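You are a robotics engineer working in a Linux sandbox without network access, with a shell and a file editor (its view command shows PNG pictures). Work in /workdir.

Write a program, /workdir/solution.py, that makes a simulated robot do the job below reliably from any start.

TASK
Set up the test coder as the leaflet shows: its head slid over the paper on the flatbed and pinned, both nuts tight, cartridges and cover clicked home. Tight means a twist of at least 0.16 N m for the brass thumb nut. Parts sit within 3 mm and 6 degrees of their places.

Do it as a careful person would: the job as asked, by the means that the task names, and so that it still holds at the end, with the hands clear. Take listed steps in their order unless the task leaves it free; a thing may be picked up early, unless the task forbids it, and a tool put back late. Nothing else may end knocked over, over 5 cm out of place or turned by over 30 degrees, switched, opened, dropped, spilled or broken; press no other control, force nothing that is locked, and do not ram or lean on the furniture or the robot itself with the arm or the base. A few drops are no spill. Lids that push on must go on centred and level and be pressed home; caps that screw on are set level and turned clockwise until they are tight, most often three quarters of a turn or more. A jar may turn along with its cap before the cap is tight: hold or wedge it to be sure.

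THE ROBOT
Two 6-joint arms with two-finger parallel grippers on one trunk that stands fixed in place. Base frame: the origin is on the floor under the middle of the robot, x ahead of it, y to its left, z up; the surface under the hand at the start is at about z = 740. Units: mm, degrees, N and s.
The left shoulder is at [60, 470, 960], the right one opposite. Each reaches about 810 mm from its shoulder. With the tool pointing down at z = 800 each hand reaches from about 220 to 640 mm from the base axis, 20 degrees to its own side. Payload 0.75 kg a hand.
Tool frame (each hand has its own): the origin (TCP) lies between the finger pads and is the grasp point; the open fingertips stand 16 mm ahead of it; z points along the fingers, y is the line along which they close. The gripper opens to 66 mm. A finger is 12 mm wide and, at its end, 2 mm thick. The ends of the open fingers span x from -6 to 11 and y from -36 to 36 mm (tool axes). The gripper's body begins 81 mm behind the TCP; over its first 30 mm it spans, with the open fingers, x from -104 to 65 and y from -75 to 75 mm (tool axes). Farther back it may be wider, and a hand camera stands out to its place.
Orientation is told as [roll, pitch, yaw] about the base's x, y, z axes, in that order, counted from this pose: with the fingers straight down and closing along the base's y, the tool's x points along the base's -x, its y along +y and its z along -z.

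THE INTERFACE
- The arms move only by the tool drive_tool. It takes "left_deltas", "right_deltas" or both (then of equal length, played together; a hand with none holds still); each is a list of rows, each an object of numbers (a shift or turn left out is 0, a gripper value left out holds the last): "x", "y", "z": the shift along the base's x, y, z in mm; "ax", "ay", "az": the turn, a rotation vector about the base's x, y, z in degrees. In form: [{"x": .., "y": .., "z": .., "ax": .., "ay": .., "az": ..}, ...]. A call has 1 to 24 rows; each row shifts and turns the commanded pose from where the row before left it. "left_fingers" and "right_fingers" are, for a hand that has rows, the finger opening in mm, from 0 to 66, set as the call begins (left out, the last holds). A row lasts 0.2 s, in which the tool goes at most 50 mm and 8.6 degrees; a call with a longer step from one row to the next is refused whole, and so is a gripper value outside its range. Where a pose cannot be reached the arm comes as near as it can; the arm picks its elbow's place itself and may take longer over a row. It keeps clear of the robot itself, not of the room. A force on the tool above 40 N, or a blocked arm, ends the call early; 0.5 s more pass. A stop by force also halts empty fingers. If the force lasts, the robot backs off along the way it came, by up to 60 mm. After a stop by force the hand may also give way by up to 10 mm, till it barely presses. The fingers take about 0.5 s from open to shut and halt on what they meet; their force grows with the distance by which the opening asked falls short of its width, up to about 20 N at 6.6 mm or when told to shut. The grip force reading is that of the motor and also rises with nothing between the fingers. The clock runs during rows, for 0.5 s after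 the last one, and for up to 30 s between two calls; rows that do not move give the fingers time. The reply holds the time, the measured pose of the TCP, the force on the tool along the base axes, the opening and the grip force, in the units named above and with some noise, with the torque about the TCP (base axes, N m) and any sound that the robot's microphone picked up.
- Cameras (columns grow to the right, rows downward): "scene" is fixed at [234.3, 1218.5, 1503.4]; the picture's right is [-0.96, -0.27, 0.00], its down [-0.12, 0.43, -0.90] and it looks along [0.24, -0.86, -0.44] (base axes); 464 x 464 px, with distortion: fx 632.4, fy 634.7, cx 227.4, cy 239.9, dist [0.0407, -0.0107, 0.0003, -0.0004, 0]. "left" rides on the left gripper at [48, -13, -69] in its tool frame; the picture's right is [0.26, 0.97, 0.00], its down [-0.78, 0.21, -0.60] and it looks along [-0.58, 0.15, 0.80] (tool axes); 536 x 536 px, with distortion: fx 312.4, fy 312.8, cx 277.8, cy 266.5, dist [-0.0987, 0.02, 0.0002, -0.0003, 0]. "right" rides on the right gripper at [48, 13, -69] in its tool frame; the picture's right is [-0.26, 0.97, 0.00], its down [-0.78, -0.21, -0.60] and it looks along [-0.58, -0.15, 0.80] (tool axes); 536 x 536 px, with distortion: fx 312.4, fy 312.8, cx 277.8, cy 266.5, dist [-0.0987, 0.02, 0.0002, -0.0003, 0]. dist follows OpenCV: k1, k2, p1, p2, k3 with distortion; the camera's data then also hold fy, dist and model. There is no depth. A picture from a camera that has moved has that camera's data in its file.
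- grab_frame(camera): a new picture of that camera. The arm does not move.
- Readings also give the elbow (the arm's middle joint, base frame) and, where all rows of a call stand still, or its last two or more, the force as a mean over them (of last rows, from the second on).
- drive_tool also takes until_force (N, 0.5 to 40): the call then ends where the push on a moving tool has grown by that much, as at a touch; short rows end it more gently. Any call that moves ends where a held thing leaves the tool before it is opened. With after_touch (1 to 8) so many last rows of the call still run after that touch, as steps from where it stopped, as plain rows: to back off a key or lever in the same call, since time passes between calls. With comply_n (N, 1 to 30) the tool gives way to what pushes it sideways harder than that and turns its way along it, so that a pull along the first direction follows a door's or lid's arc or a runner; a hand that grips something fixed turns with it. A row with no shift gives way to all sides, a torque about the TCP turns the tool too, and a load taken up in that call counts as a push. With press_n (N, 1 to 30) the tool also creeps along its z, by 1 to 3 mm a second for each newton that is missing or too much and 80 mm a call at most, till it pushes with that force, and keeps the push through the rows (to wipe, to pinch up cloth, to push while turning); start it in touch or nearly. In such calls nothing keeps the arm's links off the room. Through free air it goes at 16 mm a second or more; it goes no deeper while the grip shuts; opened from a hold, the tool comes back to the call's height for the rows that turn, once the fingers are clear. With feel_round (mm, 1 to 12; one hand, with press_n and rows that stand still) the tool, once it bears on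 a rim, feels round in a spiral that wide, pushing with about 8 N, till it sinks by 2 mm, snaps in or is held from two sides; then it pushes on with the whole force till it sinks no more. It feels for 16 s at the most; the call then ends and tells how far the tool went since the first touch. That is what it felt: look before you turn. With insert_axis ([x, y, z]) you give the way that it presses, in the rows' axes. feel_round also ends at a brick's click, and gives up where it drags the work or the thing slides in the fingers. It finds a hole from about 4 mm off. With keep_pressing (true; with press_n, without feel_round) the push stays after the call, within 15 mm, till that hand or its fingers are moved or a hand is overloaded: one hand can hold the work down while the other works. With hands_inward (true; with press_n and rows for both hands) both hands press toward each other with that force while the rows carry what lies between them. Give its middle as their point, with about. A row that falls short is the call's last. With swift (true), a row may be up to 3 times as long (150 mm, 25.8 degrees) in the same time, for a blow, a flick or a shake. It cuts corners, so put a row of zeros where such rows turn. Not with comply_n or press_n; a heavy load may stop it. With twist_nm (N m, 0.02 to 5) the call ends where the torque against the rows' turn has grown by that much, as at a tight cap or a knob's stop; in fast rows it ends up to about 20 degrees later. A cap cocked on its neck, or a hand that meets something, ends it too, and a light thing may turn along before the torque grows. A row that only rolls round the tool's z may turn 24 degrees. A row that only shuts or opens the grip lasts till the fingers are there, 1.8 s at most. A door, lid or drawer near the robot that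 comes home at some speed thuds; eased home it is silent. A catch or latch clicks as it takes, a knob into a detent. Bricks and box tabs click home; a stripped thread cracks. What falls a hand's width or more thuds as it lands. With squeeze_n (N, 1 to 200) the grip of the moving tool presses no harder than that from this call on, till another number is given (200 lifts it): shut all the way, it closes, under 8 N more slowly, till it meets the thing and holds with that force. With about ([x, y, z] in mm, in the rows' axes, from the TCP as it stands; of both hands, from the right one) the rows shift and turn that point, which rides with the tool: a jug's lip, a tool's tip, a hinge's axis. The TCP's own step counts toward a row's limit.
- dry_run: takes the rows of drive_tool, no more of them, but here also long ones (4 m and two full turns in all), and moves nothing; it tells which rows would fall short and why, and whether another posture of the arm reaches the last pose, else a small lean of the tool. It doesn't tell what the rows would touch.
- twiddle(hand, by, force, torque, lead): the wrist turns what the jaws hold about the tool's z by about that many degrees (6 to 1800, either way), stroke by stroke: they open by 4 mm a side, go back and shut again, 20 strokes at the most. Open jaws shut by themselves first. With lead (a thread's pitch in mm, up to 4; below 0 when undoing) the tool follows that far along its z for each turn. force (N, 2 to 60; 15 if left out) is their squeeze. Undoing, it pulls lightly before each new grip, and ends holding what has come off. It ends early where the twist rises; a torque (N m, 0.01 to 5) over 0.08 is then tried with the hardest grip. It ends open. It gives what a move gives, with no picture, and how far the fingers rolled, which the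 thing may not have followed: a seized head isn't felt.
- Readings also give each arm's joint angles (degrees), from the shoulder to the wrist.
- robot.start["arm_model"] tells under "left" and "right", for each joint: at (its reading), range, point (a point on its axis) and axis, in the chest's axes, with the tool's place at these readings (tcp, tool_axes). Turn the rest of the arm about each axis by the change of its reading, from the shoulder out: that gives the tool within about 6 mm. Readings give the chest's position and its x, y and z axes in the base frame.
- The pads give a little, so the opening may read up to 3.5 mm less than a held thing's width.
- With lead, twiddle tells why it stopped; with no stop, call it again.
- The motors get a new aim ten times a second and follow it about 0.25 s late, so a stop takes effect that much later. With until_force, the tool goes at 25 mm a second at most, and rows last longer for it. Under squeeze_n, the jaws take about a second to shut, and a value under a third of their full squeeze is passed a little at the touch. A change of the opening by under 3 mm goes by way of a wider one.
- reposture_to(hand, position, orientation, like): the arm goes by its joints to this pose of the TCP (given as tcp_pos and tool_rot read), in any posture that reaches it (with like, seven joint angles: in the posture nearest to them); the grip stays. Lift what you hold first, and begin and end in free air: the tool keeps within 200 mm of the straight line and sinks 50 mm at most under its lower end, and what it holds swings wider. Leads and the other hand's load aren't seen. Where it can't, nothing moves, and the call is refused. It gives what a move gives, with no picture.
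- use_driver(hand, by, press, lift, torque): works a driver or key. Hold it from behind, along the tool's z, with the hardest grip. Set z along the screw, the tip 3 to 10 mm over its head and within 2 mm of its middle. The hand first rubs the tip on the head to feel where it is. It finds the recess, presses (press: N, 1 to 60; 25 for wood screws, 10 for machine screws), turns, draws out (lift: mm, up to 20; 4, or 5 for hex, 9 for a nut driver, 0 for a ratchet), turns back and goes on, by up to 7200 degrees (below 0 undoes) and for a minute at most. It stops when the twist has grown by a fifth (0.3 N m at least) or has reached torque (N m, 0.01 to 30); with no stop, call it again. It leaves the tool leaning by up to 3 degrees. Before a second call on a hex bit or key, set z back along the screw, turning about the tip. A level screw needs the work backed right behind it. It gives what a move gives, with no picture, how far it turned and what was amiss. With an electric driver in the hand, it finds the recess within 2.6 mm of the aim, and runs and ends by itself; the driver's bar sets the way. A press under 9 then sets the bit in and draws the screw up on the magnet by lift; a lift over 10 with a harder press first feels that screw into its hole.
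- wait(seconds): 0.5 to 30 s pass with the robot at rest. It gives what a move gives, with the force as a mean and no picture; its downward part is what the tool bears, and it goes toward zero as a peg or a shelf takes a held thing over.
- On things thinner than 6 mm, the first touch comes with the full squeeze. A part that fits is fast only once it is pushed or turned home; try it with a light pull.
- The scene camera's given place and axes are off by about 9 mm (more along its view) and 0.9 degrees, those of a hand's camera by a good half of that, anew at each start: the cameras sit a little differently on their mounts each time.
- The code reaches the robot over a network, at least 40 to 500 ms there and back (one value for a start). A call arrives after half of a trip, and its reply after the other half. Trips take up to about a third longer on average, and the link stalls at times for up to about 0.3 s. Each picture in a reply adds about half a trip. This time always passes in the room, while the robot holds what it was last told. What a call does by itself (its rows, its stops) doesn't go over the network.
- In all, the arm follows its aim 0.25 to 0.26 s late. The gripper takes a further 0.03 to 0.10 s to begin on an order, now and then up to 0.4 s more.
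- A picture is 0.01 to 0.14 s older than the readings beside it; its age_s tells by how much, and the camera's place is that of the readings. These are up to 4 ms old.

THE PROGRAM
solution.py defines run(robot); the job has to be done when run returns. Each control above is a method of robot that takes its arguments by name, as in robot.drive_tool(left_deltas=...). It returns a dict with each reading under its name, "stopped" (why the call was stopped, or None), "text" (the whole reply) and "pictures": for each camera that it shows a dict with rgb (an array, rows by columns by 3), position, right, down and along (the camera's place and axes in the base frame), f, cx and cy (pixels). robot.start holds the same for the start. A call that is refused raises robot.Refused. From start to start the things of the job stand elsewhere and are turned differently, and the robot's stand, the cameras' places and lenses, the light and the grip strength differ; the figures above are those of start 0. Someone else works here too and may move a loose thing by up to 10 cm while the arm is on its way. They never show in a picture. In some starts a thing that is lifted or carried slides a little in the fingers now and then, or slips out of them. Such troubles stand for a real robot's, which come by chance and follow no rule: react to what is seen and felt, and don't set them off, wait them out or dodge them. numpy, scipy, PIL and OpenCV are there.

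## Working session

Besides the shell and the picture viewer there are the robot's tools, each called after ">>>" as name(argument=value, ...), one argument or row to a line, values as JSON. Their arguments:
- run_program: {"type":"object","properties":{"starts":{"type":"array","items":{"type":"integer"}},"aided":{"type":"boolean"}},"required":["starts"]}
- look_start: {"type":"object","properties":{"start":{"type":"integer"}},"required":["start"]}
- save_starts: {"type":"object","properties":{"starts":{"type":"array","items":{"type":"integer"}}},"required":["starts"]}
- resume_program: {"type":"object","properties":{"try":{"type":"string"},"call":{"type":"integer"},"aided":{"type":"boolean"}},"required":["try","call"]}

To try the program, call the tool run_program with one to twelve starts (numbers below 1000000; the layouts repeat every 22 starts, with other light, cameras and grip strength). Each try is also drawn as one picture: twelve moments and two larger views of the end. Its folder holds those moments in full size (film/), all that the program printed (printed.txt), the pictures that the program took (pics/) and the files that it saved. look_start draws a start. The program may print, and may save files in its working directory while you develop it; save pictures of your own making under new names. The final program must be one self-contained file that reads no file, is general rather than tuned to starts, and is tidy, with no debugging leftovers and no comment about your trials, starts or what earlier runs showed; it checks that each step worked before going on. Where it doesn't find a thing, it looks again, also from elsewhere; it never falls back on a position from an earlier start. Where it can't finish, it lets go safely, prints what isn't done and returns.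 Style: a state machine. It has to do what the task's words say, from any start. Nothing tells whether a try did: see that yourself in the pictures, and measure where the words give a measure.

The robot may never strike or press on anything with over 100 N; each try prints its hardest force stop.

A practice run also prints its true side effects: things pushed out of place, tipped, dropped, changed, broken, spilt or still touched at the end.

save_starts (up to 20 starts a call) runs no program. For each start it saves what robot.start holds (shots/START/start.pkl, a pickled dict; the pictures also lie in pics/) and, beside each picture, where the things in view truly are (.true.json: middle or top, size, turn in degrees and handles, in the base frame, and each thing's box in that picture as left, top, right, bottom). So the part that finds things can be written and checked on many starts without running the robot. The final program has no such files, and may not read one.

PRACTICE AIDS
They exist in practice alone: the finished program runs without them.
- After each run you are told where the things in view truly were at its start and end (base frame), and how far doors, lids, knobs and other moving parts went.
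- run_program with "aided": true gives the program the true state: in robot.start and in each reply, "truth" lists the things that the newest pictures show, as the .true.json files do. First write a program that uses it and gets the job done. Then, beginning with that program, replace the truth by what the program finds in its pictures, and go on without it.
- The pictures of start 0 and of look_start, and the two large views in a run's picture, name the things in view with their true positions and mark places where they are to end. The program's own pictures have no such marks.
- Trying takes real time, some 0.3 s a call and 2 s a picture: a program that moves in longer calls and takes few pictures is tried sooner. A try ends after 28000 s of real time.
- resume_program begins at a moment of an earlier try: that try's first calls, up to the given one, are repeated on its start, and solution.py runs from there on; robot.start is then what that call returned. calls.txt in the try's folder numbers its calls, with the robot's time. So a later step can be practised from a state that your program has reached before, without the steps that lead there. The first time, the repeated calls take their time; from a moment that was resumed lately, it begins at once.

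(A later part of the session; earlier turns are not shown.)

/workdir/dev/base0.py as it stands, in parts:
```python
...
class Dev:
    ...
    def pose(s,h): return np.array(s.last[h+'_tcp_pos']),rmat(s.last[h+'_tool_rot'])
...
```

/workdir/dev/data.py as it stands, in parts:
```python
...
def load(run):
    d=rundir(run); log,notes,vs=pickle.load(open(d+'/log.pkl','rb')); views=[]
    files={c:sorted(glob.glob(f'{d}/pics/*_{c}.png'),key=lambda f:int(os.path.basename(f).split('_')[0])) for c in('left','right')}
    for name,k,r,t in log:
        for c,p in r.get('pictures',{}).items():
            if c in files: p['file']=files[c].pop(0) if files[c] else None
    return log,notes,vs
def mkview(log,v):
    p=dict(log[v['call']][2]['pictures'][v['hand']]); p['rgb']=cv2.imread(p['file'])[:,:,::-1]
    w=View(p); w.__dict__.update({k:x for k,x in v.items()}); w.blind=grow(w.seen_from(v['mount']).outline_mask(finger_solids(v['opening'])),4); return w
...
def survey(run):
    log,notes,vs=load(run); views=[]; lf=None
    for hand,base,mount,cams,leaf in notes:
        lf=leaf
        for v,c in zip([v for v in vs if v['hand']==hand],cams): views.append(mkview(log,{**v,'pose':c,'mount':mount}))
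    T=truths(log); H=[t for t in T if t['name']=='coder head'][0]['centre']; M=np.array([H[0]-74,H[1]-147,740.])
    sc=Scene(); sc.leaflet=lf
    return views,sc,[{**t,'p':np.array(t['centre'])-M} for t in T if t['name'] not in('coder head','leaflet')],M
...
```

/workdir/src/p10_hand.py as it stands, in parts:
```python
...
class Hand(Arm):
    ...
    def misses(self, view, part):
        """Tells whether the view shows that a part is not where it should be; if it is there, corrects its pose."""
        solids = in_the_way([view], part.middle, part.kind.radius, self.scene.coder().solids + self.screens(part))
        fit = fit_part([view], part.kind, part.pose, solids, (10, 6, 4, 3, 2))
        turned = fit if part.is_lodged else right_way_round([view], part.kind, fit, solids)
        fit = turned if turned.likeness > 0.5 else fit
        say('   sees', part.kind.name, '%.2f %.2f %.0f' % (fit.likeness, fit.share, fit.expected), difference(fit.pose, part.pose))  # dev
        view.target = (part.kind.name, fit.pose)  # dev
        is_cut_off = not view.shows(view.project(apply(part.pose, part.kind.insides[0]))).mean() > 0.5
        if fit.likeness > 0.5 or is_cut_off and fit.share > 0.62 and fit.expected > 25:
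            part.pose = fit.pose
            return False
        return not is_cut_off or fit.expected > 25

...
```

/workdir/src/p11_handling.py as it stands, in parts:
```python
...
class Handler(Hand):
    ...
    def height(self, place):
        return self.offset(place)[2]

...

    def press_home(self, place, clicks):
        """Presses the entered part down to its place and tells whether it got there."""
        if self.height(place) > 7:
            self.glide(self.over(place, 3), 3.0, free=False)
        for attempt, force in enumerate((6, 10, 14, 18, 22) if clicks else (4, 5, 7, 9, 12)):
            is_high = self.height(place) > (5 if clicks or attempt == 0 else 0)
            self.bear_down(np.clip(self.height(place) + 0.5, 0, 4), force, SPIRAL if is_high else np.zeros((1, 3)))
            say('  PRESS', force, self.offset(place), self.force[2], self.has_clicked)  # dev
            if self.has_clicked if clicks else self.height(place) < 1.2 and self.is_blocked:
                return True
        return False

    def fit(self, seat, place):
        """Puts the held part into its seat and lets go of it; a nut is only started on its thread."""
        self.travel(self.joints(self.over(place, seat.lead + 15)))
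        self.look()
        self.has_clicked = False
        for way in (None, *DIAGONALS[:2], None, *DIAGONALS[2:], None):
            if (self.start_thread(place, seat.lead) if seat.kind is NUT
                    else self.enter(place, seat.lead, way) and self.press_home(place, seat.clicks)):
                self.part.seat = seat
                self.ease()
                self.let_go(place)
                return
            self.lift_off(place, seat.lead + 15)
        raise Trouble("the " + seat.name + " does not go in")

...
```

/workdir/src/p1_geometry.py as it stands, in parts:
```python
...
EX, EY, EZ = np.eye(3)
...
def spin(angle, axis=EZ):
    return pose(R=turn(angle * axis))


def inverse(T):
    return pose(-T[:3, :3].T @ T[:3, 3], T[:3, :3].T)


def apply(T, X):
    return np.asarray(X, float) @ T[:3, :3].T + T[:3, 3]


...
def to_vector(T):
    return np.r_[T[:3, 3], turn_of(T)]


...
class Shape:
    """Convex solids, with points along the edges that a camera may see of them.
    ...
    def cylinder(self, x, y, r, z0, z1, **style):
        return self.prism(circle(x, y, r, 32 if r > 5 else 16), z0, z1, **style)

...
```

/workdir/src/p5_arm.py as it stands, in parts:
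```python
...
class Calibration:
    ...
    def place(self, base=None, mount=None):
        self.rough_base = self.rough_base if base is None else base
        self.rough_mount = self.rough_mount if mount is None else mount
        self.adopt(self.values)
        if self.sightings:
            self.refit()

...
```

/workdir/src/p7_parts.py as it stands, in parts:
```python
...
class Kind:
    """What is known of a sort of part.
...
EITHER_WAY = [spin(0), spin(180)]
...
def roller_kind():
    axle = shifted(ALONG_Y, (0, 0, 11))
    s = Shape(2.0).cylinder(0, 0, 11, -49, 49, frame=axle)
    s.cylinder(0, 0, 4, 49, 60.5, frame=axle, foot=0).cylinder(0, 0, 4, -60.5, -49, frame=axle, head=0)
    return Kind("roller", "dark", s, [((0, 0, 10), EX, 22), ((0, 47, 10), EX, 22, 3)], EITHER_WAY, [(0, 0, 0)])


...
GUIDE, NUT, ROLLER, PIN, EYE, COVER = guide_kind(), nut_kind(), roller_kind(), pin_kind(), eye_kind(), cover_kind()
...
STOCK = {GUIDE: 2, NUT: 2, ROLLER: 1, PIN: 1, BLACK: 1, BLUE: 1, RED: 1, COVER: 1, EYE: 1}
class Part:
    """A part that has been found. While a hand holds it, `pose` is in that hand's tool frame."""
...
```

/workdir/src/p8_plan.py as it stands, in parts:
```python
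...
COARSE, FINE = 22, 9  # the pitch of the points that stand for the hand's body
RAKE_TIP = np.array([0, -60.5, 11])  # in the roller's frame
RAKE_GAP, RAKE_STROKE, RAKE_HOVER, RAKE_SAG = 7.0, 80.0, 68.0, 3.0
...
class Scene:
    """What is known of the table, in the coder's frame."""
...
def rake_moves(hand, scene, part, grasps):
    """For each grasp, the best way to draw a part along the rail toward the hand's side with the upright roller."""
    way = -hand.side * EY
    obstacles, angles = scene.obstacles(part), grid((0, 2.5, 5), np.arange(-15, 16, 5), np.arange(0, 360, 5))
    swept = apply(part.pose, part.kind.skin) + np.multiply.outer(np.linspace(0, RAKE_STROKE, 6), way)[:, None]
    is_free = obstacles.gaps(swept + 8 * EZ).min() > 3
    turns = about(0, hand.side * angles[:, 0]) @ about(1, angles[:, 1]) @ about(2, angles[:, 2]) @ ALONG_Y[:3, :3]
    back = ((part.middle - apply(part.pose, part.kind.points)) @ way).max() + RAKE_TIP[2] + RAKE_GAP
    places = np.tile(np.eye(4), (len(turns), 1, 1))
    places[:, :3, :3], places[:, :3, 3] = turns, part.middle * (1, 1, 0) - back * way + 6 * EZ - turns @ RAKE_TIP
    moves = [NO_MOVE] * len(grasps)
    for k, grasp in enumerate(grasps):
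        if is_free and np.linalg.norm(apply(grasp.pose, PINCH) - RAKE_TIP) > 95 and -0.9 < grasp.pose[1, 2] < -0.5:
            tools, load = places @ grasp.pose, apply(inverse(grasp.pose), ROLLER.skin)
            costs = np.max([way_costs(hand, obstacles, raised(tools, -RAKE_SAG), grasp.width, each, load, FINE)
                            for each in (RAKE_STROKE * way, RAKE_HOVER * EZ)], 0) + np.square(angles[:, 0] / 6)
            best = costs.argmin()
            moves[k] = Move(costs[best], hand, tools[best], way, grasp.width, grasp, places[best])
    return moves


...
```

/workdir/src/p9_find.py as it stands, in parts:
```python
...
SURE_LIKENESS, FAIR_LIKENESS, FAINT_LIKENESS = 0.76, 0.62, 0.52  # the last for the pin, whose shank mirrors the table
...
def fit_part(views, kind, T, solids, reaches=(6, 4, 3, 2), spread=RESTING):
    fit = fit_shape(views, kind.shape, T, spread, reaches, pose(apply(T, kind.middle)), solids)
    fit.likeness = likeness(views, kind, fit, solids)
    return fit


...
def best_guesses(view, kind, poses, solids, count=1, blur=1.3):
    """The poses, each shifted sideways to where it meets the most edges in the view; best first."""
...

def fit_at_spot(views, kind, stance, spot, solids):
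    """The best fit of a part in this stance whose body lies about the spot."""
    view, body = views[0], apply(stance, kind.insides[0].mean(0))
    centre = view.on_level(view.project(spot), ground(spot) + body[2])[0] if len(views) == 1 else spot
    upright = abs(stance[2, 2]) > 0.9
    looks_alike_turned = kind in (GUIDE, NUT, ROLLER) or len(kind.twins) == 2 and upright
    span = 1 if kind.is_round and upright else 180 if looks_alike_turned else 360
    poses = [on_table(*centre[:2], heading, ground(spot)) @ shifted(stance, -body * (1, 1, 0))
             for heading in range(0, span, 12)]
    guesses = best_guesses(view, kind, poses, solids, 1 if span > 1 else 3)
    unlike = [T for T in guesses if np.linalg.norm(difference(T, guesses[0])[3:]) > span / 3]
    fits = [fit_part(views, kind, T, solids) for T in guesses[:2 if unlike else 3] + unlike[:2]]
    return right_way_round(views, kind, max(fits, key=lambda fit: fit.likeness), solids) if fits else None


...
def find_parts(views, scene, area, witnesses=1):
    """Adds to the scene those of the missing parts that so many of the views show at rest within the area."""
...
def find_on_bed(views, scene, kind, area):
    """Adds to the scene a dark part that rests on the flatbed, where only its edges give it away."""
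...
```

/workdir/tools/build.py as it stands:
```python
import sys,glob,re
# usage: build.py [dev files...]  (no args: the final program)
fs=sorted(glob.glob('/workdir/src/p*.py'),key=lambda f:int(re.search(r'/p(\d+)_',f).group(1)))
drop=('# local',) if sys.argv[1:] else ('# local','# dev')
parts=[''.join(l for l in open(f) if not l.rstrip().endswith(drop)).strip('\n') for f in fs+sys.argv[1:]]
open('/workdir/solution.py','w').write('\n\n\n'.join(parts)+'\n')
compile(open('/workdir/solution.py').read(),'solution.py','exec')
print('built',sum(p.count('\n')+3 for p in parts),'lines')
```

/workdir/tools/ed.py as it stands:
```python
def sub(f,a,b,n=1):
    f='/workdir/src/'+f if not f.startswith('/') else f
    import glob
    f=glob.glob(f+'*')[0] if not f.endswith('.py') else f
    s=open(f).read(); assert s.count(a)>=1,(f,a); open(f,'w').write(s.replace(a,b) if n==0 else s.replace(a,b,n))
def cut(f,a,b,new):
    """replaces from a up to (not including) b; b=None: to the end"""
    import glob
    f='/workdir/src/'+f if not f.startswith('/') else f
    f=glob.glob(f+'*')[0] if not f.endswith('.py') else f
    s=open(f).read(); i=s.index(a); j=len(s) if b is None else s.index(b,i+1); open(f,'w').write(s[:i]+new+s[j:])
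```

```bash
cd /workdir; PYTHONPATH=tools python3 - <<'EOF'
from ed import *
sub('p7_parts.py','''    s = Shape(2.0).cylinder(0, 0, 11, -49, 49, frame=axle)
    s.cylinder(0, 0, 4, 49, 60.5, frame=axle, foot=0).cylinder(0, 0, 4, -60.5, -49, frame=axle, head=0)
    return Kind("roller", "dark", s, [((0, 0, 10), EX, 22), ((0, 47, 10), EX, 22, 3)], EITHER_WAY, [(0, 0, 0)])''',
'''    s = Shape(2.0).cylinder(0, 0, 11, -45.5, 45.5, frame=axle)
    s.cylinder(0, 0, 4, 45.5, 60, frame=axle, foot=0).cylinder(0, 0, 4, -60, -45.5, frame=axle, head=0)
    return Kind("roller", "dark", s, [((0, 0, 10), EX, 22), ((0, 43.5, 10), EX, 22, 3)], EITHER_WAY, [(0, 0, 0)])''')
sub('p8_plan.py','back * way + 6 * EZ - turns','back * way + 8 * EZ - turns')
sub('p8_plan.py','np.array([0, -60.5, 11])','np.array([0, -60.0, 11])')
sub('p9_find.py','''def fit_at_spot(views''','''def fit_near(view, kind, T, solids):
    """The fit of a resting part, seen from close by, that lies at this pose or a little beside it."""
    fit = fit_part([view], kind, T, solids, (10, 6, 4, 3, 2))
    if fit.likeness > SURE_LIKENESS:
        return fit
    middle = pose(apply(T, kind.middle))
    poses = [middle @ spin(angle) @ inverse(middle) @ T for angle in (0, -7, 7, -14, 14)]
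    guesses = best_guesses(view, kind, poses, solids, 2, 2.5)[:4]
    best = max((fit_part([view], kind, guess, solids, (8, 6, 4, 3, 2)) for guess in guesses),
               key=lambda each: each.likeness, default=fit)
    return best if best.likeness > max(fit.likeness + 0.06, FAIR_LIKENESS) else fit


def fit_at_spot(views''')
sub('p10_hand.py','''        fit = fit_part([view], part.kind, part.pose, solids, (10, 6, 4, 3, 2))
        turned =''','''        fit = fit_near(view, part.kind, part.pose, solids)
        turned =''')
EOF
cat > tools/t_bed2.py <<'EOF'
import sys; sys.path.insert(0,'/workdir/dev')
from data import *
import p9_find; p9_find.say=print
log,notes,vs=load('046_start2094')
for lo,hi in ((298,314),(358,380)):
    views=[mkview(log,v) for v in vs if lo<=v['call']<=hi]
    sc=Scene(); sc.head_y=float(sys.argv[1])
    t=time.process_time(); find_on_bed(views,sc,ROLLER,np.array([(-197,83),(-7,273.)])); print(len(views),time.process_time()-t)
EOF
grep -h "slid\b\|head 0" runs/046_start2094/say.txt | grep -v TRY | tail -2; python3 tools/t_bed2.py 45; cat tools/t_dims.py | head -40
```

```text
[274]   slid 44.92 lead 3.0 [-11.8  11.6   0.1] None None
[277]    head 0.77 245 [ 0. 45. -0.  0. -0. -0.]
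   on bed 26 ('0.80 0.81 426', array([-48. , 196. ,  22.8,   0. ,   0. , 122.8]))
7 5.094690879
   on bed 26 ('0.64 0.64 447', array([-57.9, 130.4,  22.9,  -0. ,  -0. , 120.4]))
9 4.822184632
import sys; sys.path.insert(0,'/workdir/dev')
from partmodels import *
G={k:[] for k in MODELS}
for run in SURVEYS[:9]:
    views,sc,T,M=survey(run)
    sc.parts=[p for p in(from_truth(t) for t in T) if p]
    for p in sc.parts:
        if p.kind not in G: continue
        sol=sc.coder().solids+sc.solids(p); vs=views_of(views,p.middle,sol,5)
        if not vs: continue
        m,P=MODELS[p.kind]; T0=shifted(p.pose@(spin(180) if p.kind is COVER else np.eye(4)),(.3,-.3,0))
        f=fit_shape(vs,m(P),T0,RESTING,(4,3,2),pose(p.middle),sol)
        if f.share>.5: G[p.kind].append(dict(views=[(v,None) for v in vs],T=f.pose,prior=f.pose,frame=pose(p.middle),spread=(2,2,.3,.4,.4,5),others=sol))
ims=[]
for k,g in G.items():
    m,P=MODELS[k]; print(k.name,len(g),end=' '); P=param_fit(g,m,P,list(P),{},(6,5,4,3,2,2) if k in(COVER,BLUE,PIN,EYE) else (3,2,2),verbose=False); print({a:round(float(b),1) for a,b in P.items()})
    for x in g[:7]:
        v=x['views'][-1 if k in(COVER,BLUE,EYE) else 0][0]; ims.append(crop(v,apply(x['T'],k.middle),55 if k is COVER else 40 if k in(BLUE,GUIDE) else 30,220,m(P).at(x['T'])))
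sheet(ims,7,'/workdir/view/a.png')
```

```bash
cd /workdir; cat > tools/t_bed3.py <<'EOF'
import sys; sys.path.insert(0,'/workdir/dev')
from data import *
import p9_find; p9_find.say=print
log,notes,vs=load('046_start2094')
_,sc0,T,M=survey('046_start2094')
for lo,hi in ((381,397),(400,427),(431,436)):
    views=[mkview(log,v) for v in vs if lo<=v['call']<=hi]
    for wit,vv in [(2,views[max(0,k-4):k]) for k in range(2,len(views)+1)]+[(1,views)]:
        sc=Scene(); sc.head_y=45; sc.leaflet=sc0.leaflet
        far=pose((2000,0,0))
        sc.parts=[Part(k,far) for k in STOCK for _ in range(STOCK[k]) if k is not ROLLER]; n=len(sc.parts)
        find_parts(vv,sc,np.array([(-130,240),(-400,330.)]),wit)
        for p in sc.parts[n:]: print(lo,wit,len(vv),p.middle,to_vector(p.pose)[5],'%.2f %.2f %.0f'%(p.fit.likeness,p.fit.share,p.fit.expected))
EOF
time python3 tools/t_bed3.py
```

```text
381 2 4 [112.  336.9  11. ] 79.77794727741826 0.66 0.68 101
real	0m28.177s
user	0m27.306s
sys	0m0.860s
```

```bash
cd /workdir; python3 tools/build.py dev/rec.py; python3 -c "import ast;ast.parse(open('solution.py').read())"; df -h /workdir | tail -1
```

```text
built 2941 lines
/dev/vda        252G  3.3G   78G   4% /
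```

>>> run_program(
  starts=[2094,2028,2138,2160,500,501,502,503],
  aided=true,
)

```text
start 2094: the program ran to its end; ended at 1521 s after 597 calls; force stops 0; side effects: none; picture: runs/047_start2094/film.png
truly, at the start (base frame, mm): paper guide middle [325.0, -268.0, 748.0], turned 82.0 degrees; paper guide middle [409.0, -325.0, 748.0], turned 59.0 degrees; hold-down roller middle [512.0, -350.0, 760.0], turned -90.0 degrees; lock pin middle [642.0, -364.0, 750.0], turned -85.0 degrees; photo eye middle [695.0, -438.0, 764.0], turned 158.0 degrees; brass thumb nut middle [382.0, -532.0, 748.0], turned 44.0 degrees; brass thumb nut middle [391.0, -383.0, 748.0], turned 36.0 degrees; print cartridge middle [641.0, 19.0, 770.0], turned 82.0 degrees; print cartridge middle [378.0, 245.0, 770.0], turned 151.0 degrees; print cartridge middle [498.0, 328.0, 770.0], turned -130.0 degrees; head cover middle [542.0, 201.0, 765.0], turned -9.0 degrees; coder head middle [524.0, 47.0, 807.0], slid to 0.0 (shut 0.0, open 215.0)
truly, at the end (base frame, mm): paper guide middle [411.0, -39.0, 770.0], turned -90.0 degrees; paper guide middle [411.0, -161.0, 770.0], turned 90.0 degrees; hold-down roller middle [353.0, -100.0, 773.0], turned -90.0 degrees; lock pin middle [564.0, -100.0, 858.0], turned 148.0 degrees; photo eye middle [484.0, -43.0, 806.0], turned -47.0 degrees; brass thumb nut middle [395.0, -161.0, 786.0], turned -139.0 degrees; brass thumb nut middle [395.0, -39.0, 786.0], turned -141.0 degrees; head cover middle [484.0, -100.0, 833.0], turned 90.0 degrees
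truly, parts that move: coder head slides from 0 (shut) to 215 (open) mm: 0 at the start, 0 to 145.4 on the way, 145 at the end
The coder is set up.
calls 598 pics 126 real 1781 cpu 204

start 2028: the program ran to its end; ended at 1431 s after 600 calls; force stops 0; side effects: none; picture: runs/047_start2028/film.png
truly, at the start (base frame, mm): paper guide middle [325.0, -268.0, 748.0], turned 82.0 degrees; paper guide middle [409.0, -325.0, 748.0], turned 59.0 degrees; hold-down roller middle [512.0, -350.0, 760.0], turned -90.0 degrees; lock pin middle [642.0, -364.0, 750.0], turned -85.0 degrees; photo eye middle [695.0, -438.0, 764.0], turned 158.0 degrees; brass thumb nut middle [382.0, -532.0, 748.0], turned 44.0 degrees; brass thumb nut middle [391.0, -383.0, 748.0], turned 36.0 degrees; print cartridge middle [641.0, 19.0, 770.0], turned 82.0 degrees; print cartridge middle [378.0, 245.0, 770.0], turned 151.0 degrees; print cartridge middle [498.0, 328.0, 770.0], turned -130.0 degrees; head cover middle [542.0, 201.0, 765.0], turned -9.0 degrees; coder head middle [524.0, 47.0, 807.0], slid to 0.0 (shut 0.0, open 215.0)
truly, at the end (base frame, mm): paper guide middle [411.0, -161.0, 770.0], turned -90.0 degrees; paper guide middle [411.0, -38.0, 770.0], turned 90.0 degrees; hold-down roller middle [353.0, -100.0, 773.0], turned -90.0 degrees; photo eye middle [484.0, -43.0, 806.0], turned -90.0 degrees; brass thumb nut middle [395.0, -161.0, 786.0], turned -115.0 degrees; brass thumb nut middle [395.0, -39.0, 786.0], turned 86.0 degrees; head cover middle [484.0, -100.0, 833.0], turned 90.0 degrees
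truly, parts that move: coder head slides from 0 (shut) to 215 (open) mm: 0 at the start, 0 to 145.5 on the way, 145 at the end
The coder is set up.
calls 601 pics 130 real 1687 cpu 206

start 2138: the program ran to its end; ended at 1296 s after 595 calls; force stops 0; side effects: none; picture: runs/047_start2138/film.png
truly, at the start (base frame, mm): paper guide middle [325.0, -268.0, 748.0], turned 82.0 degrees; paper guide middle [409.0, -325.0, 748.0], turned 59.0 degrees; hold-down roller middle [512.0, -350.0, 760.0], turned -90.0 degrees; lock pin middle [642.0, -364.0, 750.0], turned -85.0 degrees; photo eye middle [695.0, -438.0, 764.0], turned 158.0 degrees; brass thumb nut middle [382.0, -532.0, 748.0], turned 44.0 degrees; brass thumb nut middle [391.0, -383.0, 748.0], turned 36.0 degrees; print cartridge middle [641.0, 19.0, 770.0], turned 82.0 degrees; print cartridge middle [378.0, 245.0, 770.0], turned 151.0 degrees; print cartridge middle [498.0, 328.0, 770.0], turned -130.0 degrees; head cover middle [542.0, 201.0, 765.0], turned -9.0 degrees; coder head middle [524.0, 47.0, 807.0], slid to 0.0 (shut 0.0, open 215.0)
truly, at the end (base frame, mm): paper guide middle [412.0, -160.0, 770.0], turned -90.0 degrees; paper guide middle [411.0, -39.0, 770.0], turned -89.0 degrees; hold-down roller middle [352.0, -100.0, 773.0], turned -90.0 degrees; lock pin middle [563.0, -101.0, 858.0], turned 89.0 degrees; photo eye middle [484.0, -43.0, 806.0], turned -112.0 degrees; brass thumb nut middle [395.0, -39.0, 786.0], turned -11.0 degrees; brass thumb nut middle [395.0, -161.0, 786.0], turned 63.0 degrees; head cover middle [484.0, -100.0, 833.0], turned 90.0 degrees
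truly, parts that move: coder head slides from 0 (shut) to 215 (open) mm: 0 at the start, 0 to 145.3 on the way, 145.2 at the end
The coder is set up.
calls 596 pics 126 real 1556 cpu 181

start 2160: the program ran to its end; ended at 1302 s after 598 calls; force stops 0; side effects: none; picture: runs/047_start2160/film.png
truly, at the start (base frame, mm): paper guide middle [325.0, -268.0, 748.0], turned 82.0 degrees; paper guide middle [409.0, -325.0, 748.0], turned 59.0 degrees; hold-down roller middle [512.0, -350.0, 760.0], turned -90.0 degrees; lock pin middle [642.0, -364.0, 750.0], turned -85.0 degrees; photo eye middle [695.0, -438.0, 764.0], turned 158.0 degrees; brass thumb nut middle [382.0, -532.0, 748.0], turned 44.0 degrees; brass thumb nut middle [391.0, -383.0, 748.0], turned 36.0 degrees; print cartridge middle [641.0, 19.0, 770.0], turned 82.0 degrees; print cartridge middle [378.0, 245.0, 770.0], turned 151.0 degrees; print cartridge middle [498.0, 328.0, 770.0], turned -130.0 degrees; head cover middle [542.0, 201.0, 765.0], turned -9.0 degrees; coder head middle [524.0, 47.0, 807.0], slid to 0.0 (shut 0.0, open 215.0)
truly, at the end (base frame, mm): paper guide middle [411.0, -39.0, 770.0], turned 90.0 degrees; paper guide middle [412.0, -161.0, 770.0], turned -90.0 degrees; hold-down roller middle [353.0, -100.0, 773.0], turned -90.0 degrees; lock pin middle [564.0, -100.0, 858.0], turned 75.0 degrees; photo eye middle [484.0, -43.0, 806.0], turned -109.0 degrees; brass thumb nut middle [395.0, -39.0, 786.0], turned -11.0 degrees; brass thumb nut middle [395.0, -161.0, 786.0], turned -126.0 degrees; head cover middle [484.0, -100.0, 833.0], turned 90.0 degrees
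truly, parts that move: coder head slides from 0 (shut) to 215 (open) mm: 0 at the start, 0 to 145.7 on the way, 144.9 at the end
The coder is set up.
calls 599 pics 127 real 1548 cpu 168

start 500: the program ran to its end; ended at 990 s after 498 calls; force stops 0; side effects: none; picture: runs/047_start500/film.png
truly, at the start (base frame, mm): paper guide middle [248.0, 212.0, 748.0], turned -2.0 degrees; paper guide middle [648.0, 81.0, 748.0], turned 24.0 degrees; hold-down roller middle [462.0, -50.0, 760.0], turned -90.0 degrees; lock pin middle [372.0, -144.0, 750.0], turned 133.0 degrees; photo eye middle [288.0, -92.0, 764.0], turned 80.0 degrees; brass thumb nut middle [350.0, -54.0, 748.0], turned 154.0 degrees; brass thumb nut middle [536.0, -215.0, 748.0], turned 109.0 degrees; print cartridge middle [437.0, 644.0, 770.0], turned -12.0 degrees; print cartridge middle [281.0, 442.0, 770.0], turned 130.0 degrees; print cartridge middle [373.0, 561.0, 770.0], turned -60.0 degrees; head cover middle [654.0, 223.0, 765.0], turned -95.0 degrees; coder head middle [474.0, 347.0, 807.0], slid to 0.0 (shut 0.0, open 215.0)
truly, at the end (base frame, mm): paper guide middle [361.0, 262.0, 770.0], turned -90.0 degrees; paper guide middle [361.0, 139.0, 770.0], turned -90.0 degrees; hold-down roller middle [303.0, 200.0, 773.0], turned 90.0 degrees; lock pin middle [514.0, 200.0, 858.0], turned -147.0 degrees; photo eye middle [434.0, 258.0, 806.0], turned 93.0 degrees; brass thumb nut middle [345.0, 261.0, 786.0], turned 176.0 degrees; brass thumb nut middle [345.0, 139.0, 786.0], turned -96.0 degrees; head cover middle [434.0, 200.0, 833.0], turned 90.0 degrees; coder head middle [474.0, 202.0, 807.0], slid to 144.9 (shut 0.0, open 215.0)
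truly, parts that move: coder head slides from 0 (shut) to 215 (open) mm: 0 at the start, 0 to 145.3 on the way, 144.9 at the end
The coder is set up.
calls 499 pics 111 real 1244 cpu 129

start 501: the program ran to its end; ended at 1068 s after 513 calls; force stops 0; side effects: none; picture: runs/047_start501/film.png
truly, at the start (base frame, mm): paper guide middle [270.0, -344.0, 748.0], turned -13.0 degrees; paper guide middle [449.0, -397.0, 748.0], turned -134.0 degrees; hold-down roller middle [462.0, -250.0, 760.0], turned -90.0 degrees; lock pin middle [407.0, -156.0, 750.0], turned -19.0 degrees; photo eye middle [580.0, -233.0, 764.0], turned -27.0 degrees; brass thumb nut middle [310.0, -276.0, 748.0], turned 35.0 degrees; brass thumb nut middle [283.0, -198.0, 748.0], turned -27.0 degrees; print cartridge middle [576.0, 96.0, 770.0], turned -170.0 degrees; print cartridge middle [388.0, 372.0, 770.0], turned 107.0 degrees; print cartridge middle [456.0, 405.0, 770.0], turned 10.0 degrees; head cover middle [306.0, 385.0, 765.0], turned 125.0 degrees; coder head middle [474.0, 147.0, 807.0], slid to 0.0 (shut 0.0, open 215.0)
truly, at the end (base frame, mm): paper guide middle [361.0, 62.0, 770.0], turned 90.0 degrees; paper guide middle [361.0, -61.0, 770.0], turned 90.0 degrees; hold-down roller middle [303.0, 0.0, 773.0], turned -90.0 degrees; lock pin middle [515.0, 0.0, 858.0], turned 121.0 degrees; photo eye middle [434.0, 56.0, 806.0], turned 57.0 degrees; brass thumb nut middle [345.0, 61.0, 786.0], turned 68.0 degrees; brass thumb nut middle [345.0, -61.0, 786.0], turned -29.0 degrees; head cover middle [434.0, 0.0, 833.0], turned 90.0 degrees
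truly, parts that move: coder head slides from 0 (shut) to 215 (open) mm: 0 at the start, 0 to 145.5 on the way, 145.2 at the end
The coder is set up.
calls 514 pics 111 real 1219 cpu 92

start 502: the program ran to its end; ended at 1007 s after 506 calls; force stops 0; side effects: none; picture: runs/047_start502/film.png
truly, at the start (base frame, mm): paper guide middle [396.0, -293.0, 748.0], turned 86.0 degrees; paper guide middle [412.0, -177.0, 748.0], turned -107.0 degrees; hold-down roller middle [512.0, -150.0, 760.0], turned -90.0 degrees; lock pin middle [668.0, 297.0, 750.0], turned -37.0 degrees; photo eye middle [477.0, -293.0, 764.0], turned -30.0 degrees; brass thumb nut middle [304.0, 119.0, 748.0], turned 156.0 degrees; brass thumb nut middle [363.0, -80.0, 748.0], turned 126.0 degrees; print cartridge middle [518.0, 409.0, 770.0], turned 167.0 degrees; print cartridge middle [413.0, 556.0, 770.0], turned -179.0 degrees; print cartridge middle [638.0, 360.0, 770.0], turned -170.0 degrees; head cover middle [423.0, 469.0, 765.0], turned -88.0 degrees; coder head middle [524.0, 247.0, 807.0], slid to 0.0 (shut 0.0, open 215.0)
truly, at the end (base frame, mm): paper guide middle [411.0, 39.0, 770.0], turned -90.0 degrees; paper guide middle [410.0, 161.0, 770.0], turned -90.0 degrees; hold-down roller middle [352.0, 99.0, 773.0], turned -90.0 degrees; lock pin middle [564.0, 100.0, 858.0], turned 32.0 degrees; photo eye middle [484.0, 157.0, 806.0], turned -32.0 degrees; brass thumb nut middle [395.0, 161.0, 786.0], turned 51.0 degrees; brass thumb nut middle [395.0, 39.0, 786.0], turned -58.0 degrees; head cover middle [484.0, 100.0, 833.0], turned 90.0 degrees
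truly, parts that move: coder head slides from 0 (shut) to 215 (open) mm: 0 at the start, 0 to 146 on the way, 145 at the end
The coder is set up.
calls 507 pics 109 real 1243 cpu 114

start 503: the program ran to its end; ended at 2157 s after 889 calls; force stops 0; side effects: none; picture: runs/047_start503/film.png
truly, at the start (base frame, mm): paper guide middle [323.0, -184.0, 748.0], turned -160.0 degrees; paper guide middle [381.0, -263.0, 748.0], turned -25.0 degrees; hold-down roller middle [462.0, -250.0, 760.0], turned -90.0 degrees; lock pin middle [460.0, -380.0, 750.0], turned -56.0 degrees; photo eye middle [297.0, -312.0, 764.0], turned 82.0 degrees; brass thumb nut middle [282.0, -263.0, 748.0], turned -98.0 degrees; brass thumb nut middle [611.0, -238.0, 748.0], turned -30.0 degrees; print cartridge middle [592.0, 160.0, 770.0], turned -171.0 degrees; print cartridge middle [395.0, 454.0, 770.0], turned 26.0 degrees; print cartridge middle [287.0, 531.0, 770.0], turned -112.0 degrees; head cover middle [378.0, 366.0, 765.0], turned -106.0 degrees; coder head middle [474.0, 147.0, 807.0], slid to 0.0 (shut 0.0, open 215.0)
truly, at the end (base frame, mm): paper guide middle [362.0, 61.0, 770.0], turned -90.0 degrees; paper guide middle [361.0, -60.0, 770.0], turned 90.0 degrees; hold-down roller middle [303.0, 1.0, 773.0], turned 90.0 degrees; lock pin middle [515.0, 0.0, 858.0], turned 98.0 degrees; photo eye middle [434.0, 57.0, 806.0], turned -176.0 degrees; brass thumb nut middle [345.0, 61.0, 786.0], turned -155.0 degrees; brass thumb nut middle [345.0, -61.0, 786.0], turned 34.0 degrees; head cover middle [434.0, 0.0, 833.0], turned 90.0 degrees
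truly, parts that move: coder head slides from 0 (shut) to 215 (open) mm: 0 at the start, 0 to 145.6 on the way, 145 at the end
The coder is set up.
calls 890 pics 164 real 2242 cpu 112
```

```bash
cd /workdir; python3 tools/build.py; cp solution.py bak/final_047.py; cp -r src bak/src_047; for d in runs/047_*; do echo $d $(grep -c "TRY roller" $d/say.txt) $(grep -c TROUBLE $d/say.txt); done; grep -h TROUBLE runs/047*/say.txt | cut -c1-120; grep "FETCH\|TROUBLE\|FIT\|TRY\|SLIDE\|head 0\|SEATED" runs/047_start503/say.txt | cut -c1-130 | sed -n 14,100p
```

```text
built 2850 lines
runs/047_start2028 1 1
runs/047_start2094 1 0
runs/047_start2138 1 0
runs/047_start2160 1 0
runs/047_start500 1 1
runs/047_start501 1 1
runs/047_start502 1 0
runs/047_start503 9 4
[80] TROUBLE the thumb nut is not where it was
[311] TROUBLE the lock pin is not where it was
[99] TROUBLE the thumb nut is not where it was
[392] TROUBLE the roller does not go in
[541] TROUBLE the lock pin does not go in
[631] TROUBLE the lock pin does not go in
[695] TROUBLE the lock pin does not go in
[124] FIT thumb nut cost 0.3 lean 0 q [  54.2   39.1   81.8    3.8   58.3 -127.1]
[208] FETCH thumb nut right cost 3.9 0.5 staged width 26 lean 7 [ 211.7 -237.7    8.6] 
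[227] FETCH thumb nut right cost 0.7 0.4 direct width 26 lean 0 [ -14.7 -192.6    8.6] 
[236] FIT thumb nut cost 0.3 lean 0 q [  55.2   41.1   79.1   -2.1   60.8 -124.8]
[314] FETCH roller right cost 0.7 0.1 direct width 22 lean 0 [  61.5 -250.2   20. ] 
[323] FIT roller cost 1.0 lean 0 q [ 63.   48.9  68.   -2.1  64.2 -27. ]
[331]   TRY roller None miss [ 0.5 -0.3  2.3] slid [ 0.6 -1.5 -4.3] 0.1
[343]   TRY roller [0.6 0.8 0. ] miss [ 1.2 -0.9  1.1] slid [ 0.6 -0.6 -3.6] 3.0
[350]   TRY roller [-0.6 -0.8  0. ] miss [-0.4  0.3  4.4] slid [ 0.4 -1.2 -2.3] 1.2
[357]   TRY roller None miss [-0.2 -0.2  3.1] slid [ 0.8 -1.5 -5.6] 0.2
[368]   TRY roller [-0.6  0.8  0. ] miss [-0.6 -0.9  1.6] slid [ 0.8 -0.5 -4.6] 2.9
[379]   TRY roller [ 0.6 -0.8  0. ] miss [ 1.2 -0.7  4. ] slid [-0.2 -1.3 -2.4] 0.1
[386]   TRY roller None miss [-0.  -1.6  2.5] slid [ 0.4 -1.3 -5.4] 1.0
[392] TROUBLE the roller does not go in
[400] FETCH roller right cost 1.4 0.8 direct width 22 lean 0 [  24.9 -463.8   11. ] 
[409] FIT roller cost 0.9 lean 0 q [ 62.9  48.2  69.2  -2.1  63.6 -27. ]
[417]   TRY roller None miss [-0.4 -0.8  1.3] slid [ 0.1 -1.8 -4.2] 3.5
[424]   TRY roller [0.6 0.8 0. ] miss [ 1.1 -2.1  1.4] slid [ 0.7  1.4 -2.5] 2.5
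[432]   SEATED 0.92 142 excess -0.1
[432] SLIDE left cost 0.4 to 0.0 width 29 lean 0
[435]    head 0.79 180 [ -0.  145.3  -0.   -0.   -0.    0. ]
[443]    head 0.75 180 [ 0.2 -0.3 -0.  -0.  -0.   0. ]
[443] FETCH lock pin right cost 7.3 3.7 direct width 20 lean 45 [  60.9 -381.4   10. ] 
[455] FIT lock pin cost 3.6 lean 45 q [ 57.   52.6  52.1 -47.1  57.1  76.1]
[463]   TRY lock pin None miss [0.9 0.6 3.2] slid [2.6 1.9 3.1] 5.3
[469]   TRY lock pin [0.6 0.8 0. ] miss [-1.   0.2  1.3] slid [-2.4  1.4 -5.4] 2.1
[481]   TRY lock pin [-0.6 -0.8  0. ] miss [-0.2  0.3  4. ] slid [-0.5 -0.8  2.7] -1.4
[496]   TRY lock pin None miss [ 0.3 -1.5  3.1] slid [-2.3 -0.6 -8.8] 0.3
[508]   TRY lock pin [-0.6  0.8  0. ] miss [-0.4  1.4  2.9] slid [-1.9  0.4 -6.3] 0.4
[520]   TRY lock pin [ 0.6 -0.8  0. ] miss [-0.4 -1.1 -1.1] slid [-0.7 -0.8 -1.3] 1.3
[534]   TRY lock pin None miss [-0.6 -1.   2.4] slid [ -0.9   0.1 -10. ] 0.9
[541] TROUBLE the lock pin does not go in
[543]    head 0.99 30 [-0.1 -0.2 -0.   0.   0.  -0. ]
[550] FETCH lock pin right cost 7.4 3.8 direct width 20 lean 45 [ -32.2 -340.1    9.9] 
[560] FIT lock pin cost 3.6 lean 45 q [ 57.   52.7  52.  -47.   57.1  76. ]
[568]   TRY lock pin None miss [ 1.6 -0.6  2.7] slid [2.1 0.8 2.9] 6.6
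[574]   TRY lock pin [0.6 0.8 0. ] miss [0.  0.1 4.7] slid [-1.5  0.7 -7. ] 1.3
[586]   TRY lock pin [-0.6 -0.8  0. ] miss [ 0.3 -0.2  3.9] slid [ 1.6 -0.3  2.8] 7.6
[592]   TRY lock pin None miss [ 0.1 -0.6  4. ] slid [ -1.3  -0.4 -10.1] 0.5
[604]   TRY lock pin [-0.6  0.8  0. ] miss [1.2 0.4 4.8] slid [ 2.5 -0.3  2.7] 6.7
[610]   TRY lock pin [ 0.6 -0.8  0. ] miss [0.6 0.4 4.5] slid [-0.1 -1.4 -0.1] -0.1
[624]   TRY lock pin None miss [-0.3 -0.4  5.4] slid [-1.1 -0.7 -8.3] 1.4
[631] TROUBLE the lock pin does not go in
[633]    head 0.99 29 [-0.2 -0.3 -0.1  0.   0.  -0. ]
[640] FETCH lock pin right cost 7.4 3.8 direct width 20 lean 45 [  19.5 -417.6    9.9] 
[650] FIT lock pin cost 3.6 lean 45 q [ 38.7  45.1  66.3  40.7  39.  -63.2]
[658]   TRY lock pin None miss [1.3 0.  5.2] slid [3.2 2.5 5. ] 9.2
[664]   TRY lock pin [0.6 0.8 0. ] miss [-0.9  1.8  5.6] slid [2.3 4.3 5.3] 8.5
[670]   TRY lock pin [-0.6 -0.8  0. ] miss [ 3.6 -0.2  7.3] slid [ 1.5 -0.   4.8] 9.3
[676]   TRY lock pin None miss [-0.7  0.2  5.2] slid [2.1 3.3 4.9] 9.5
[682]   TRY lock pin [-0.6  0.8  0. ] miss [0.6 0.7 5.8] slid [ 2.3 -0.   5.7] 5.6
[688]   TRY lock pin [ 0.6 -0.8  0. ] miss [0.5 0.7 4.9] slid [-0.3  3.1  4.9] 12.1
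[694]   TRY lock pin None miss [ 0.1 -0.9  5.3] slid [1.7 1.3 5.3] 8.4
[695] TROUBLE the lock pin does not go in
[697]    head 0.91 50 [-0.1  0.3 -0.1 -0.   0.   0. ]
[704] FETCH lock pin right cost 7.4 4.0 direct width 20 lean 45 [  19.8 -418.7    9.9] 
[715] FIT lock pin cost 4.3 lean 45 q [  57.1   53.1   52.1  -47.3   56.8 -103.4]
[723]   TRY lock pin None miss [0.3 0.8 4.5] slid [ 3.6  0.7 -0. ] 6.0
[729]   TRY lock pin [0.6 0.8 0. ] miss [ 0.1 -2.3  1.6] slid [-0.2  4.2 -3. ] 5.9
[735]   TRY lock pin [-0.6 -0.8  0. ] miss [ 0.2 -1.   2.3] slid [ 1.7 -0.7 -0.2] 5.0
[741]   TRY lock pin None miss [-0.8 -0.1  1.4] slid [-0.9  0.1 -7.7] 0.7
[747]   SEATED 0.72 51 excess 0.7
[747] FETCH black cartridge left cost 1.6 0.4 direct width 20 lean 15 [193.2 160.4  30. ] 
[758] FIT black cartridge cost 0.5 lean 15 q [  53.4   46.5   62.7   -9.9   61.8 -122.3]
[767]   TRY black cartridge None miss [-1.1  1.5  2.3] slid [ 0.8 -0.1 -4.7] 0.7
[773] FETCH blue cartridge left cost 1.2 0.1 direct width 40 lean 7 [ -4.7 455.5  30. ] 
[783] FIT blue cartridge cost 1.2 lean 8 q [ 48.4  54.3  47.2   9.   72.  135.8]
[791]   TRY blue cartridge None miss [ 1.2 -0.6  4.8] slid [-0.1  0.6 -7. ] -0.6
[796] FETCH red cartridge left cost 1.6 0.3 direct width 40 lean 15 [-114.4  538.5   29.9] 
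[805] FIT red cartridge cost 1.1 lean 15 q [ 48.2  54.   48.7  14.5  65.4 133.5]
[813]   TRY red cartridge None miss [-0.4  0.2  2.8] slid [-0.5  0.7 -7.2] -2.5
[818] FETCH cover left cost 0.6 0.1 direct width 49 lean 8 [-22.2 366.3  25.1] 
[828] FIT cover cost 0.5 lean 8 q [ 48.4  53.9  45.7   9.   74.  136. ]
[836]   TRY cover None miss [-0.7 -0.4  2.8] slid [-0.7  0.8 -3.8] -0.6
[843] FETCH photo eye right cost 3.9 0.3 staged width 24 lean 15 [-102.6 -311.5   24.5] 
[860] FETCH photo eye left cost 0.4 0.1 direct width 24 lean 8 [-84.4 101.5  47.4] 
[871] FIT photo eye cost 0.3 lean 8 q [ 44.5  44.   67.2   9.8  62.8 130.7]
[878]   TRY photo eye None miss [ 0.4 -0.5  3.7] slid [ 0.4  0.2 -4.7] 0.9
[884]   SEATED 0.68 90 excess -0.3
```

```bash
cd /workdir; awk -F'[][]' '$2>=314 && $2<=368 || $2>=409 && $2<=508 || $2>=735 && $2<=747' runs/047_start503/say.txt | grep -v "STATE\|body gap" | cut -c1-130; head -30 runs/047_start503/say.txt | grep -i "mount\|finger" | cut -c1-160
```

```text
[314] STRANDED None
[314] FETCH roller right cost 0.7 0.1 direct width 22 lean 0 [  61.5 -250.2   20. ] 
[316]    orient 0.83 81 [ 0.2  0.2 -0.3  0.  -0.   0. ]
[316]    sees roller 0.91 0.93 144 [ 1.1  0.8 -0.  -0.1  0.   0. ]
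[319]   pick miss3 [ 1.2  0.2 -0.2]  [-4.3 -2.9  2.8]
[320]   shut 20.6 of 22
[321]    held  0.61 106 [-0.3 -0.4 -1.5 -0.  -0.   0. ] foot [-0.2 -0.4 -1.3]
[323]    orient 0.78 53 [-0.1 -0.5  0.3 -0.1  0.  -0. ]
[323] FIT roller cost 1.0 lean 0 q [ 63.   48.9  68.   -2.1  64.2 -27. ]
[326]    orient 0.91 171 [0.  0.1 0.  0.  0.  0. ]
[328]    orient 0.91 170 [-0.  -0.2 -0.1 -0.   0.  -0. ]
[331]   TRY roller None miss [ 0.5 -0.3  2.3] slid [ 0.6 -1.5 -4.3] 0.1
[332]     pushed [ 0.3 -0.4 -5.3] 5.9
[333]   PRESS 4 [ 1.  -0.3  2.7] 14.4 False
[334]   PRESS 5 [ 1.2 -0.3  2.7] 14.8 False
[335]   PRESS 7 [ 1.5 -0.3  2.6] 14.2 False
[336]   PRESS 9 [ 1.5 -0.2  2.6] 13.9 False
[337]   PRESS 12 [ 1.5 -0.2  2.5] 16.1 False
[340]    orient 0.89 179 [ 0.1  0.   0.1  0.  -0.   0. ]
[343]   TRY roller [0.6 0.8 0. ] miss [ 1.2 -0.9  1.1] slid [ 0.6 -0.6 -3.6] 3.0
[344]     pushed [ 1.  -0.5 -4.1] 6.6
[347]    orient 0.90 175 [-0. -0. -0. -0.  0. -0.]
[350]   TRY roller [-0.6 -0.8  0. ] miss [-0.4  0.3  4.4] slid [ 0.4 -1.2 -2.3] 1.2
[351]     pushed [ 0.3 -1.1 -3.3] 5.4
[354]    orient 0.89 172 [ 0. -0. -0. -0.  0.  0.]
[357]   TRY roller None miss [-0.2 -0.2  3.1] slid [ 0.8 -1.5 -5.6] 0.2
[358]   PRESS 4 [ 1.2 -1.2  2.5] 13.1 False
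[359]   PRESS 5 [ 1.5 -0.5  2.3] 10.9 False
[360]   PRESS 7 [ 1.6 -0.2  2.1] 15.5 False
[361]   PRESS 9 [ 1.6 -0.2  2. ] 18.2 False
[362]   PRESS 12 [ 1.7 -0.2  2. ] 17.8 False
[365]    orient 0.90 172 [ 0.1  0.1 -0.   0.   0.   0. ]
[368]   TRY roller [-0.6  0.8  0. ] miss [-0.6 -0.9  1.6] slid [ 0.8 -0.5 -4.6] 2.9
[409]    held MOVED 0.88 109 [-3.3 -0.4 -1.2 -0.   0.  -0.1] foot [-2.8  0.1 -0.5]
[409]    orient 0.85 245 [-0.1  0.   0.1  0.   0.   0. ]
[409] FIT roller cost 0.9 lean 0 q [ 62.9  48.2  69.2  -2.1  63.6 -27. ]
[412]    orient 0.88 173 [ 0.1  0.2  0.   0.  -0.   0. ]
[414]    orient 0.90 165 [-0.3 -0.1 -0.  -0.   0.   0. ]
[417]   TRY roller None miss [-0.4 -0.8  1.3] slid [ 0.1 -1.8 -4.2] 3.5
[418]     pushed [ 0.2 -1.6 -4.2] 10.3
[421]    held MOVED 0.91 104 [-2.3 -0.3 -1.8  0.   4.9  0.1] foot [ 1.8  0.1 -0.6]
[421]    orient 0.87 189 [ 0.2  0.  -0.2 -0.  -0.  -0. ]
[424]   TRY roller [0.6 0.8 0. ] miss [ 1.1 -2.1  1.4] slid [ 0.7  1.4 -2.5] 2.5
[425]     pushed [-0.2  0.6 -4.7] 0.3
[426]   PRESS 4 [0.3 1.7 3.1] 5.6 False
[427]   PRESS 5 [0.4 1.5 1.1] 3.5 False
[428]   PRESS 7 [0.7 1.5 0.9] 7.6 False
[432]    orient 0.91 270 [ 0.2 -0.1  0.2  0.  -0.  -0. ]
[432]   SEATED 0.92 142 excess -0.1
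[432] SLIDE left cost 0.4 to 0.0 width 29 lean 0
[435]    orient 0.81 240 [-0.1 -0.3 -0.1 -0.   0.   0. ]
[435]    head 0.79 180 [ -0.  145.3  -0.   -0.   -0.    0. ]
[438]   shut 28.7 of 29 [ 0.1 -0.  -0.8]
[439]   slid 0.66 lead 0.7 [-7.8  7.7 -0.8] None None
[440]   slid -0.35 lead 0.3 [ 4.1 -4.6 -5.2] None None
[443]    orient 0.92 263 [ 0.1  0.3 -0.2  0.  -0.  -0. ]
[443]    head 0.75 180 [ 0.2 -0.3 -0.  -0.  -0.   0. ]
[443] FETCH lock pin right cost 7.3 3.7 direct width 20 lean 45 [  60.9 -381.4   10. ] 
[447]    orient 0.85 69 [-0.6 -0.4 -0.4 -0.1  0.1 -0. ]
[447]    sees lock pin 0.77 0.82 96 [-0.5  2.2 -0.   0.  -0.   2.7]
[451]   pick miss3 [ 0.6 -0.3  0.1] tight [-3.   0.   4.6]
[452]   shut 18.4 of 20
[453]    held  0.55 69 [-1.2 -0.1 -4.7  0.   0.  -0. ] foot [-0.9 -0.1 -4.6]
[455]    orient 0.87 214 [ 0.   0.   0.1  0.  -0.  -0. ]
[455] FIT lock pin cost 3.6 lean 45 q [ 57.   52.6  52.1 -47.1  57.1  76.1]
[458]    orient 0.83 125 [ 0.2 -0.2  0.5 -0.  -0.  -0. ]
[460]    orient 0.85 150 [-0.1 -0.2 -0.2  0.   0.  -0. ]
[463]   TRY lock pin None miss [0.9 0.6 3.2] slid [2.6 1.9 3.1] 5.3
[466]    orient 0.84 146 [-0.2  0.1 -0.1  0.   0.  -0. ]
[469]   TRY lock pin [0.6 0.8 0. ] miss [-1.   0.2  1.3] slid [-2.4  1.4 -5.4] 2.1
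[471]   PRESS 4 [-2.2  0.5  3.4] 7.3 False
[472]   PRESS 5 [-2.1  0.4  3.5] 9.9 False
[473]   PRESS 7 [-1.8  0.5  3.5] 12.5 False
[474]   PRESS 9 [-1.7  0.4  3.4] 14.1 False
[475]   PRESS 12 [-1.6  0.5  3.4] 17.3 False
[478]    orient 0.87 135 [ 0.3 -0.3  0.4 -0.  -0.  -0. ]
[481]   TRY lock pin [-0.6 -0.8  0. ] miss [-0.2  0.3  4. ] slid [-0.5 -0.8  2.7] -1.4
[482]     pushed [-1.8 -0.1 -3.3] 0.5
[483]     pushed [-1.6  0.8 -3.8] 3.5
[484]     pushed [-1.5  0.7 -6.5] 2.5
[486]   PRESS 4 [-2.4  0.2  3.7] 1.1 False
[487]   PRESS 5 [-1.   0.4  3.8] 9.1 False
[488]   PRESS 7 [-0.6  0.5  3.8] 12.7 False
[489]   PRESS 9 [-0.6  0.4  3.8] 11.9 False
[490]   PRESS 12 [-0.3  0.4  3.8] 15.4 False
[493]    orient 0.84 142 [-0.1  0.1 -0.2  0.   0.   0. ]
[496]   TRY lock pin None miss [ 0.3 -1.5  3.1] slid [-2.3 -0.6 -8.8] 0.3
[498]   PRESS 4 [-1.5  0.6  3.5] 8.5 False
[499]   PRESS 5 [-1.3  0.4  3.7] 9.5 False
[500]   PRESS 7 [-1.1  0.4  3.6] 12.1 False
[501]   PRESS 9 [-0.9  0.3  3.8] 13.7 False
[502]   PRESS 12 [-0.8 -0.   3.8] 15.9 False
[505]    orient 0.89 144 [ 0.2 -0.2  0.1 -0.  -0.  -0. ]
[508]   TRY lock pin [-0.6  0.8  0. ] miss [-0.4  1.4  2.9] slid [-1.9  0.4 -6.3] 0.4
[735]   TRY lock pin [-0.6 -0.8  0. ] miss [ 0.2 -1.   2.3] slid [ 1.7 -0.7 -0.2] 5.0
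[738]    held  0.45 37 [-1.1 -0.1 -3.3 -0.   0.   0. ] foot [ 0.2  0.  -0.1]
[738]    orient 0.88 306 [-0.1  1.3  0.2  0.1  0.  -0. ]
[741]   TRY lock pin None miss [-0.8 -0.1  1.4] slid [-0.9  0.1 -7.7] 0.7
[743]   PRESS 4 [-1.5 -0.1  0.6] 6.7 False
[747]    orient 0.88 396 [ 0.1 -0.2 -0.1 -0.  -0.  -0. ]
[747]   SEATED 0.72 51 excess 0.7
[747] FETCH black cartridge left cost 1.6 0.4 direct width 20 lean 15 [193.2 160.4  30. ] 
```

```bash
cd /workdir; PYTHONPATH=tools python3 - <<'EOF'
from ed import *
sub('p11_handling.py','''    def press_home(self, place, clicks):
        """Presses the entered part down to its place and tells whether it got there."""
''','''    def press_home(self, place, seat):
        """Presses the entered part down and tells whether it clicked, or stands firm at about its place."""
        clicks, doubt = seat.clicks, min(4.5, 0.35 * seat.lead)
''')
sub('p11_handling.py','''else self.height(place) < 1.2 and self.is_blocked:''','''else self.is_blocked and self.height(place) < (1.2 if attempt < 3 else doubt):''')
sub('p11_handling.py','self.press_home(place, seat.clicks)','self.press_home(place, seat)')
EOF
grep -h "PRESS 12" runs/04[0-7]*/say.txt runs/03*/say.txt 2>/dev/null | grep False | wc -l; grep -H "PRESS 12" runs/04[0-6]*/say.txt runs/03*/say.txt | cut -c1-100 | head -20; grep -h "SEATED" runs/04[1-7]*/say.txt runs/03*/say.txt | awk '{print $NF}' | sort -n | awk '{a[NR]=$1} END{print NR,a[1],a[int(NR/2)],a[int(NR*.95)],a[int(NR*.99)],a[NR]}'; grep -h TROUBLE runs/03*/say.txt runs/04*/say.txt | sed 's/^\[[0-9]*\] //' | sort | uniq -c | sort -rn | head -30; ls -d runs/03*/say.txt runs/04*/say.txt | wc -l
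```

```text
19
runs/046_start2050/say.txt:[357]   PRESS 12 [0.3 1.4 2. ] 15.3 False
runs/046_start2072/say.txt:[346]   PRESS 12 [ 0.1  1.1 -1.5] 11.3 False
runs/030_start249/say.txt:[358]   PRESS 12 [ 0.7 -0.7  1.5] 12.9 False
runs/030_start249/say.txt:[370]   PRESS 12 [ 1.6 -2.8  1.3] 14.3 False
runs/030_start249/say.txt:[391]   PRESS 12 [ 1.7 -6.9  1.5] 16.1 False
234 -2.2 -0.1 0.7 1.1 4.5
     11 TROUBLE the thumb nut is not where it was
      5 TROUBLE the lock pin is not where it was
      4 TROUBLE the roller is not where it was
      3 TROUBLE the paper guide is not where it was
      3 TROUBLE the lock pin does not go in
      2 TROUBLE the black cartridge is not where it was
      1 TROUBLE the roller does not go in
      1 TROUBLE the roller cannot be taken where it seems to lie
      1 TROUBLE the hand does not come round the nut
      1 TROUBLE the cover is not where it was
      1 TROUBLE the blue cartridge is not where it was
47
```

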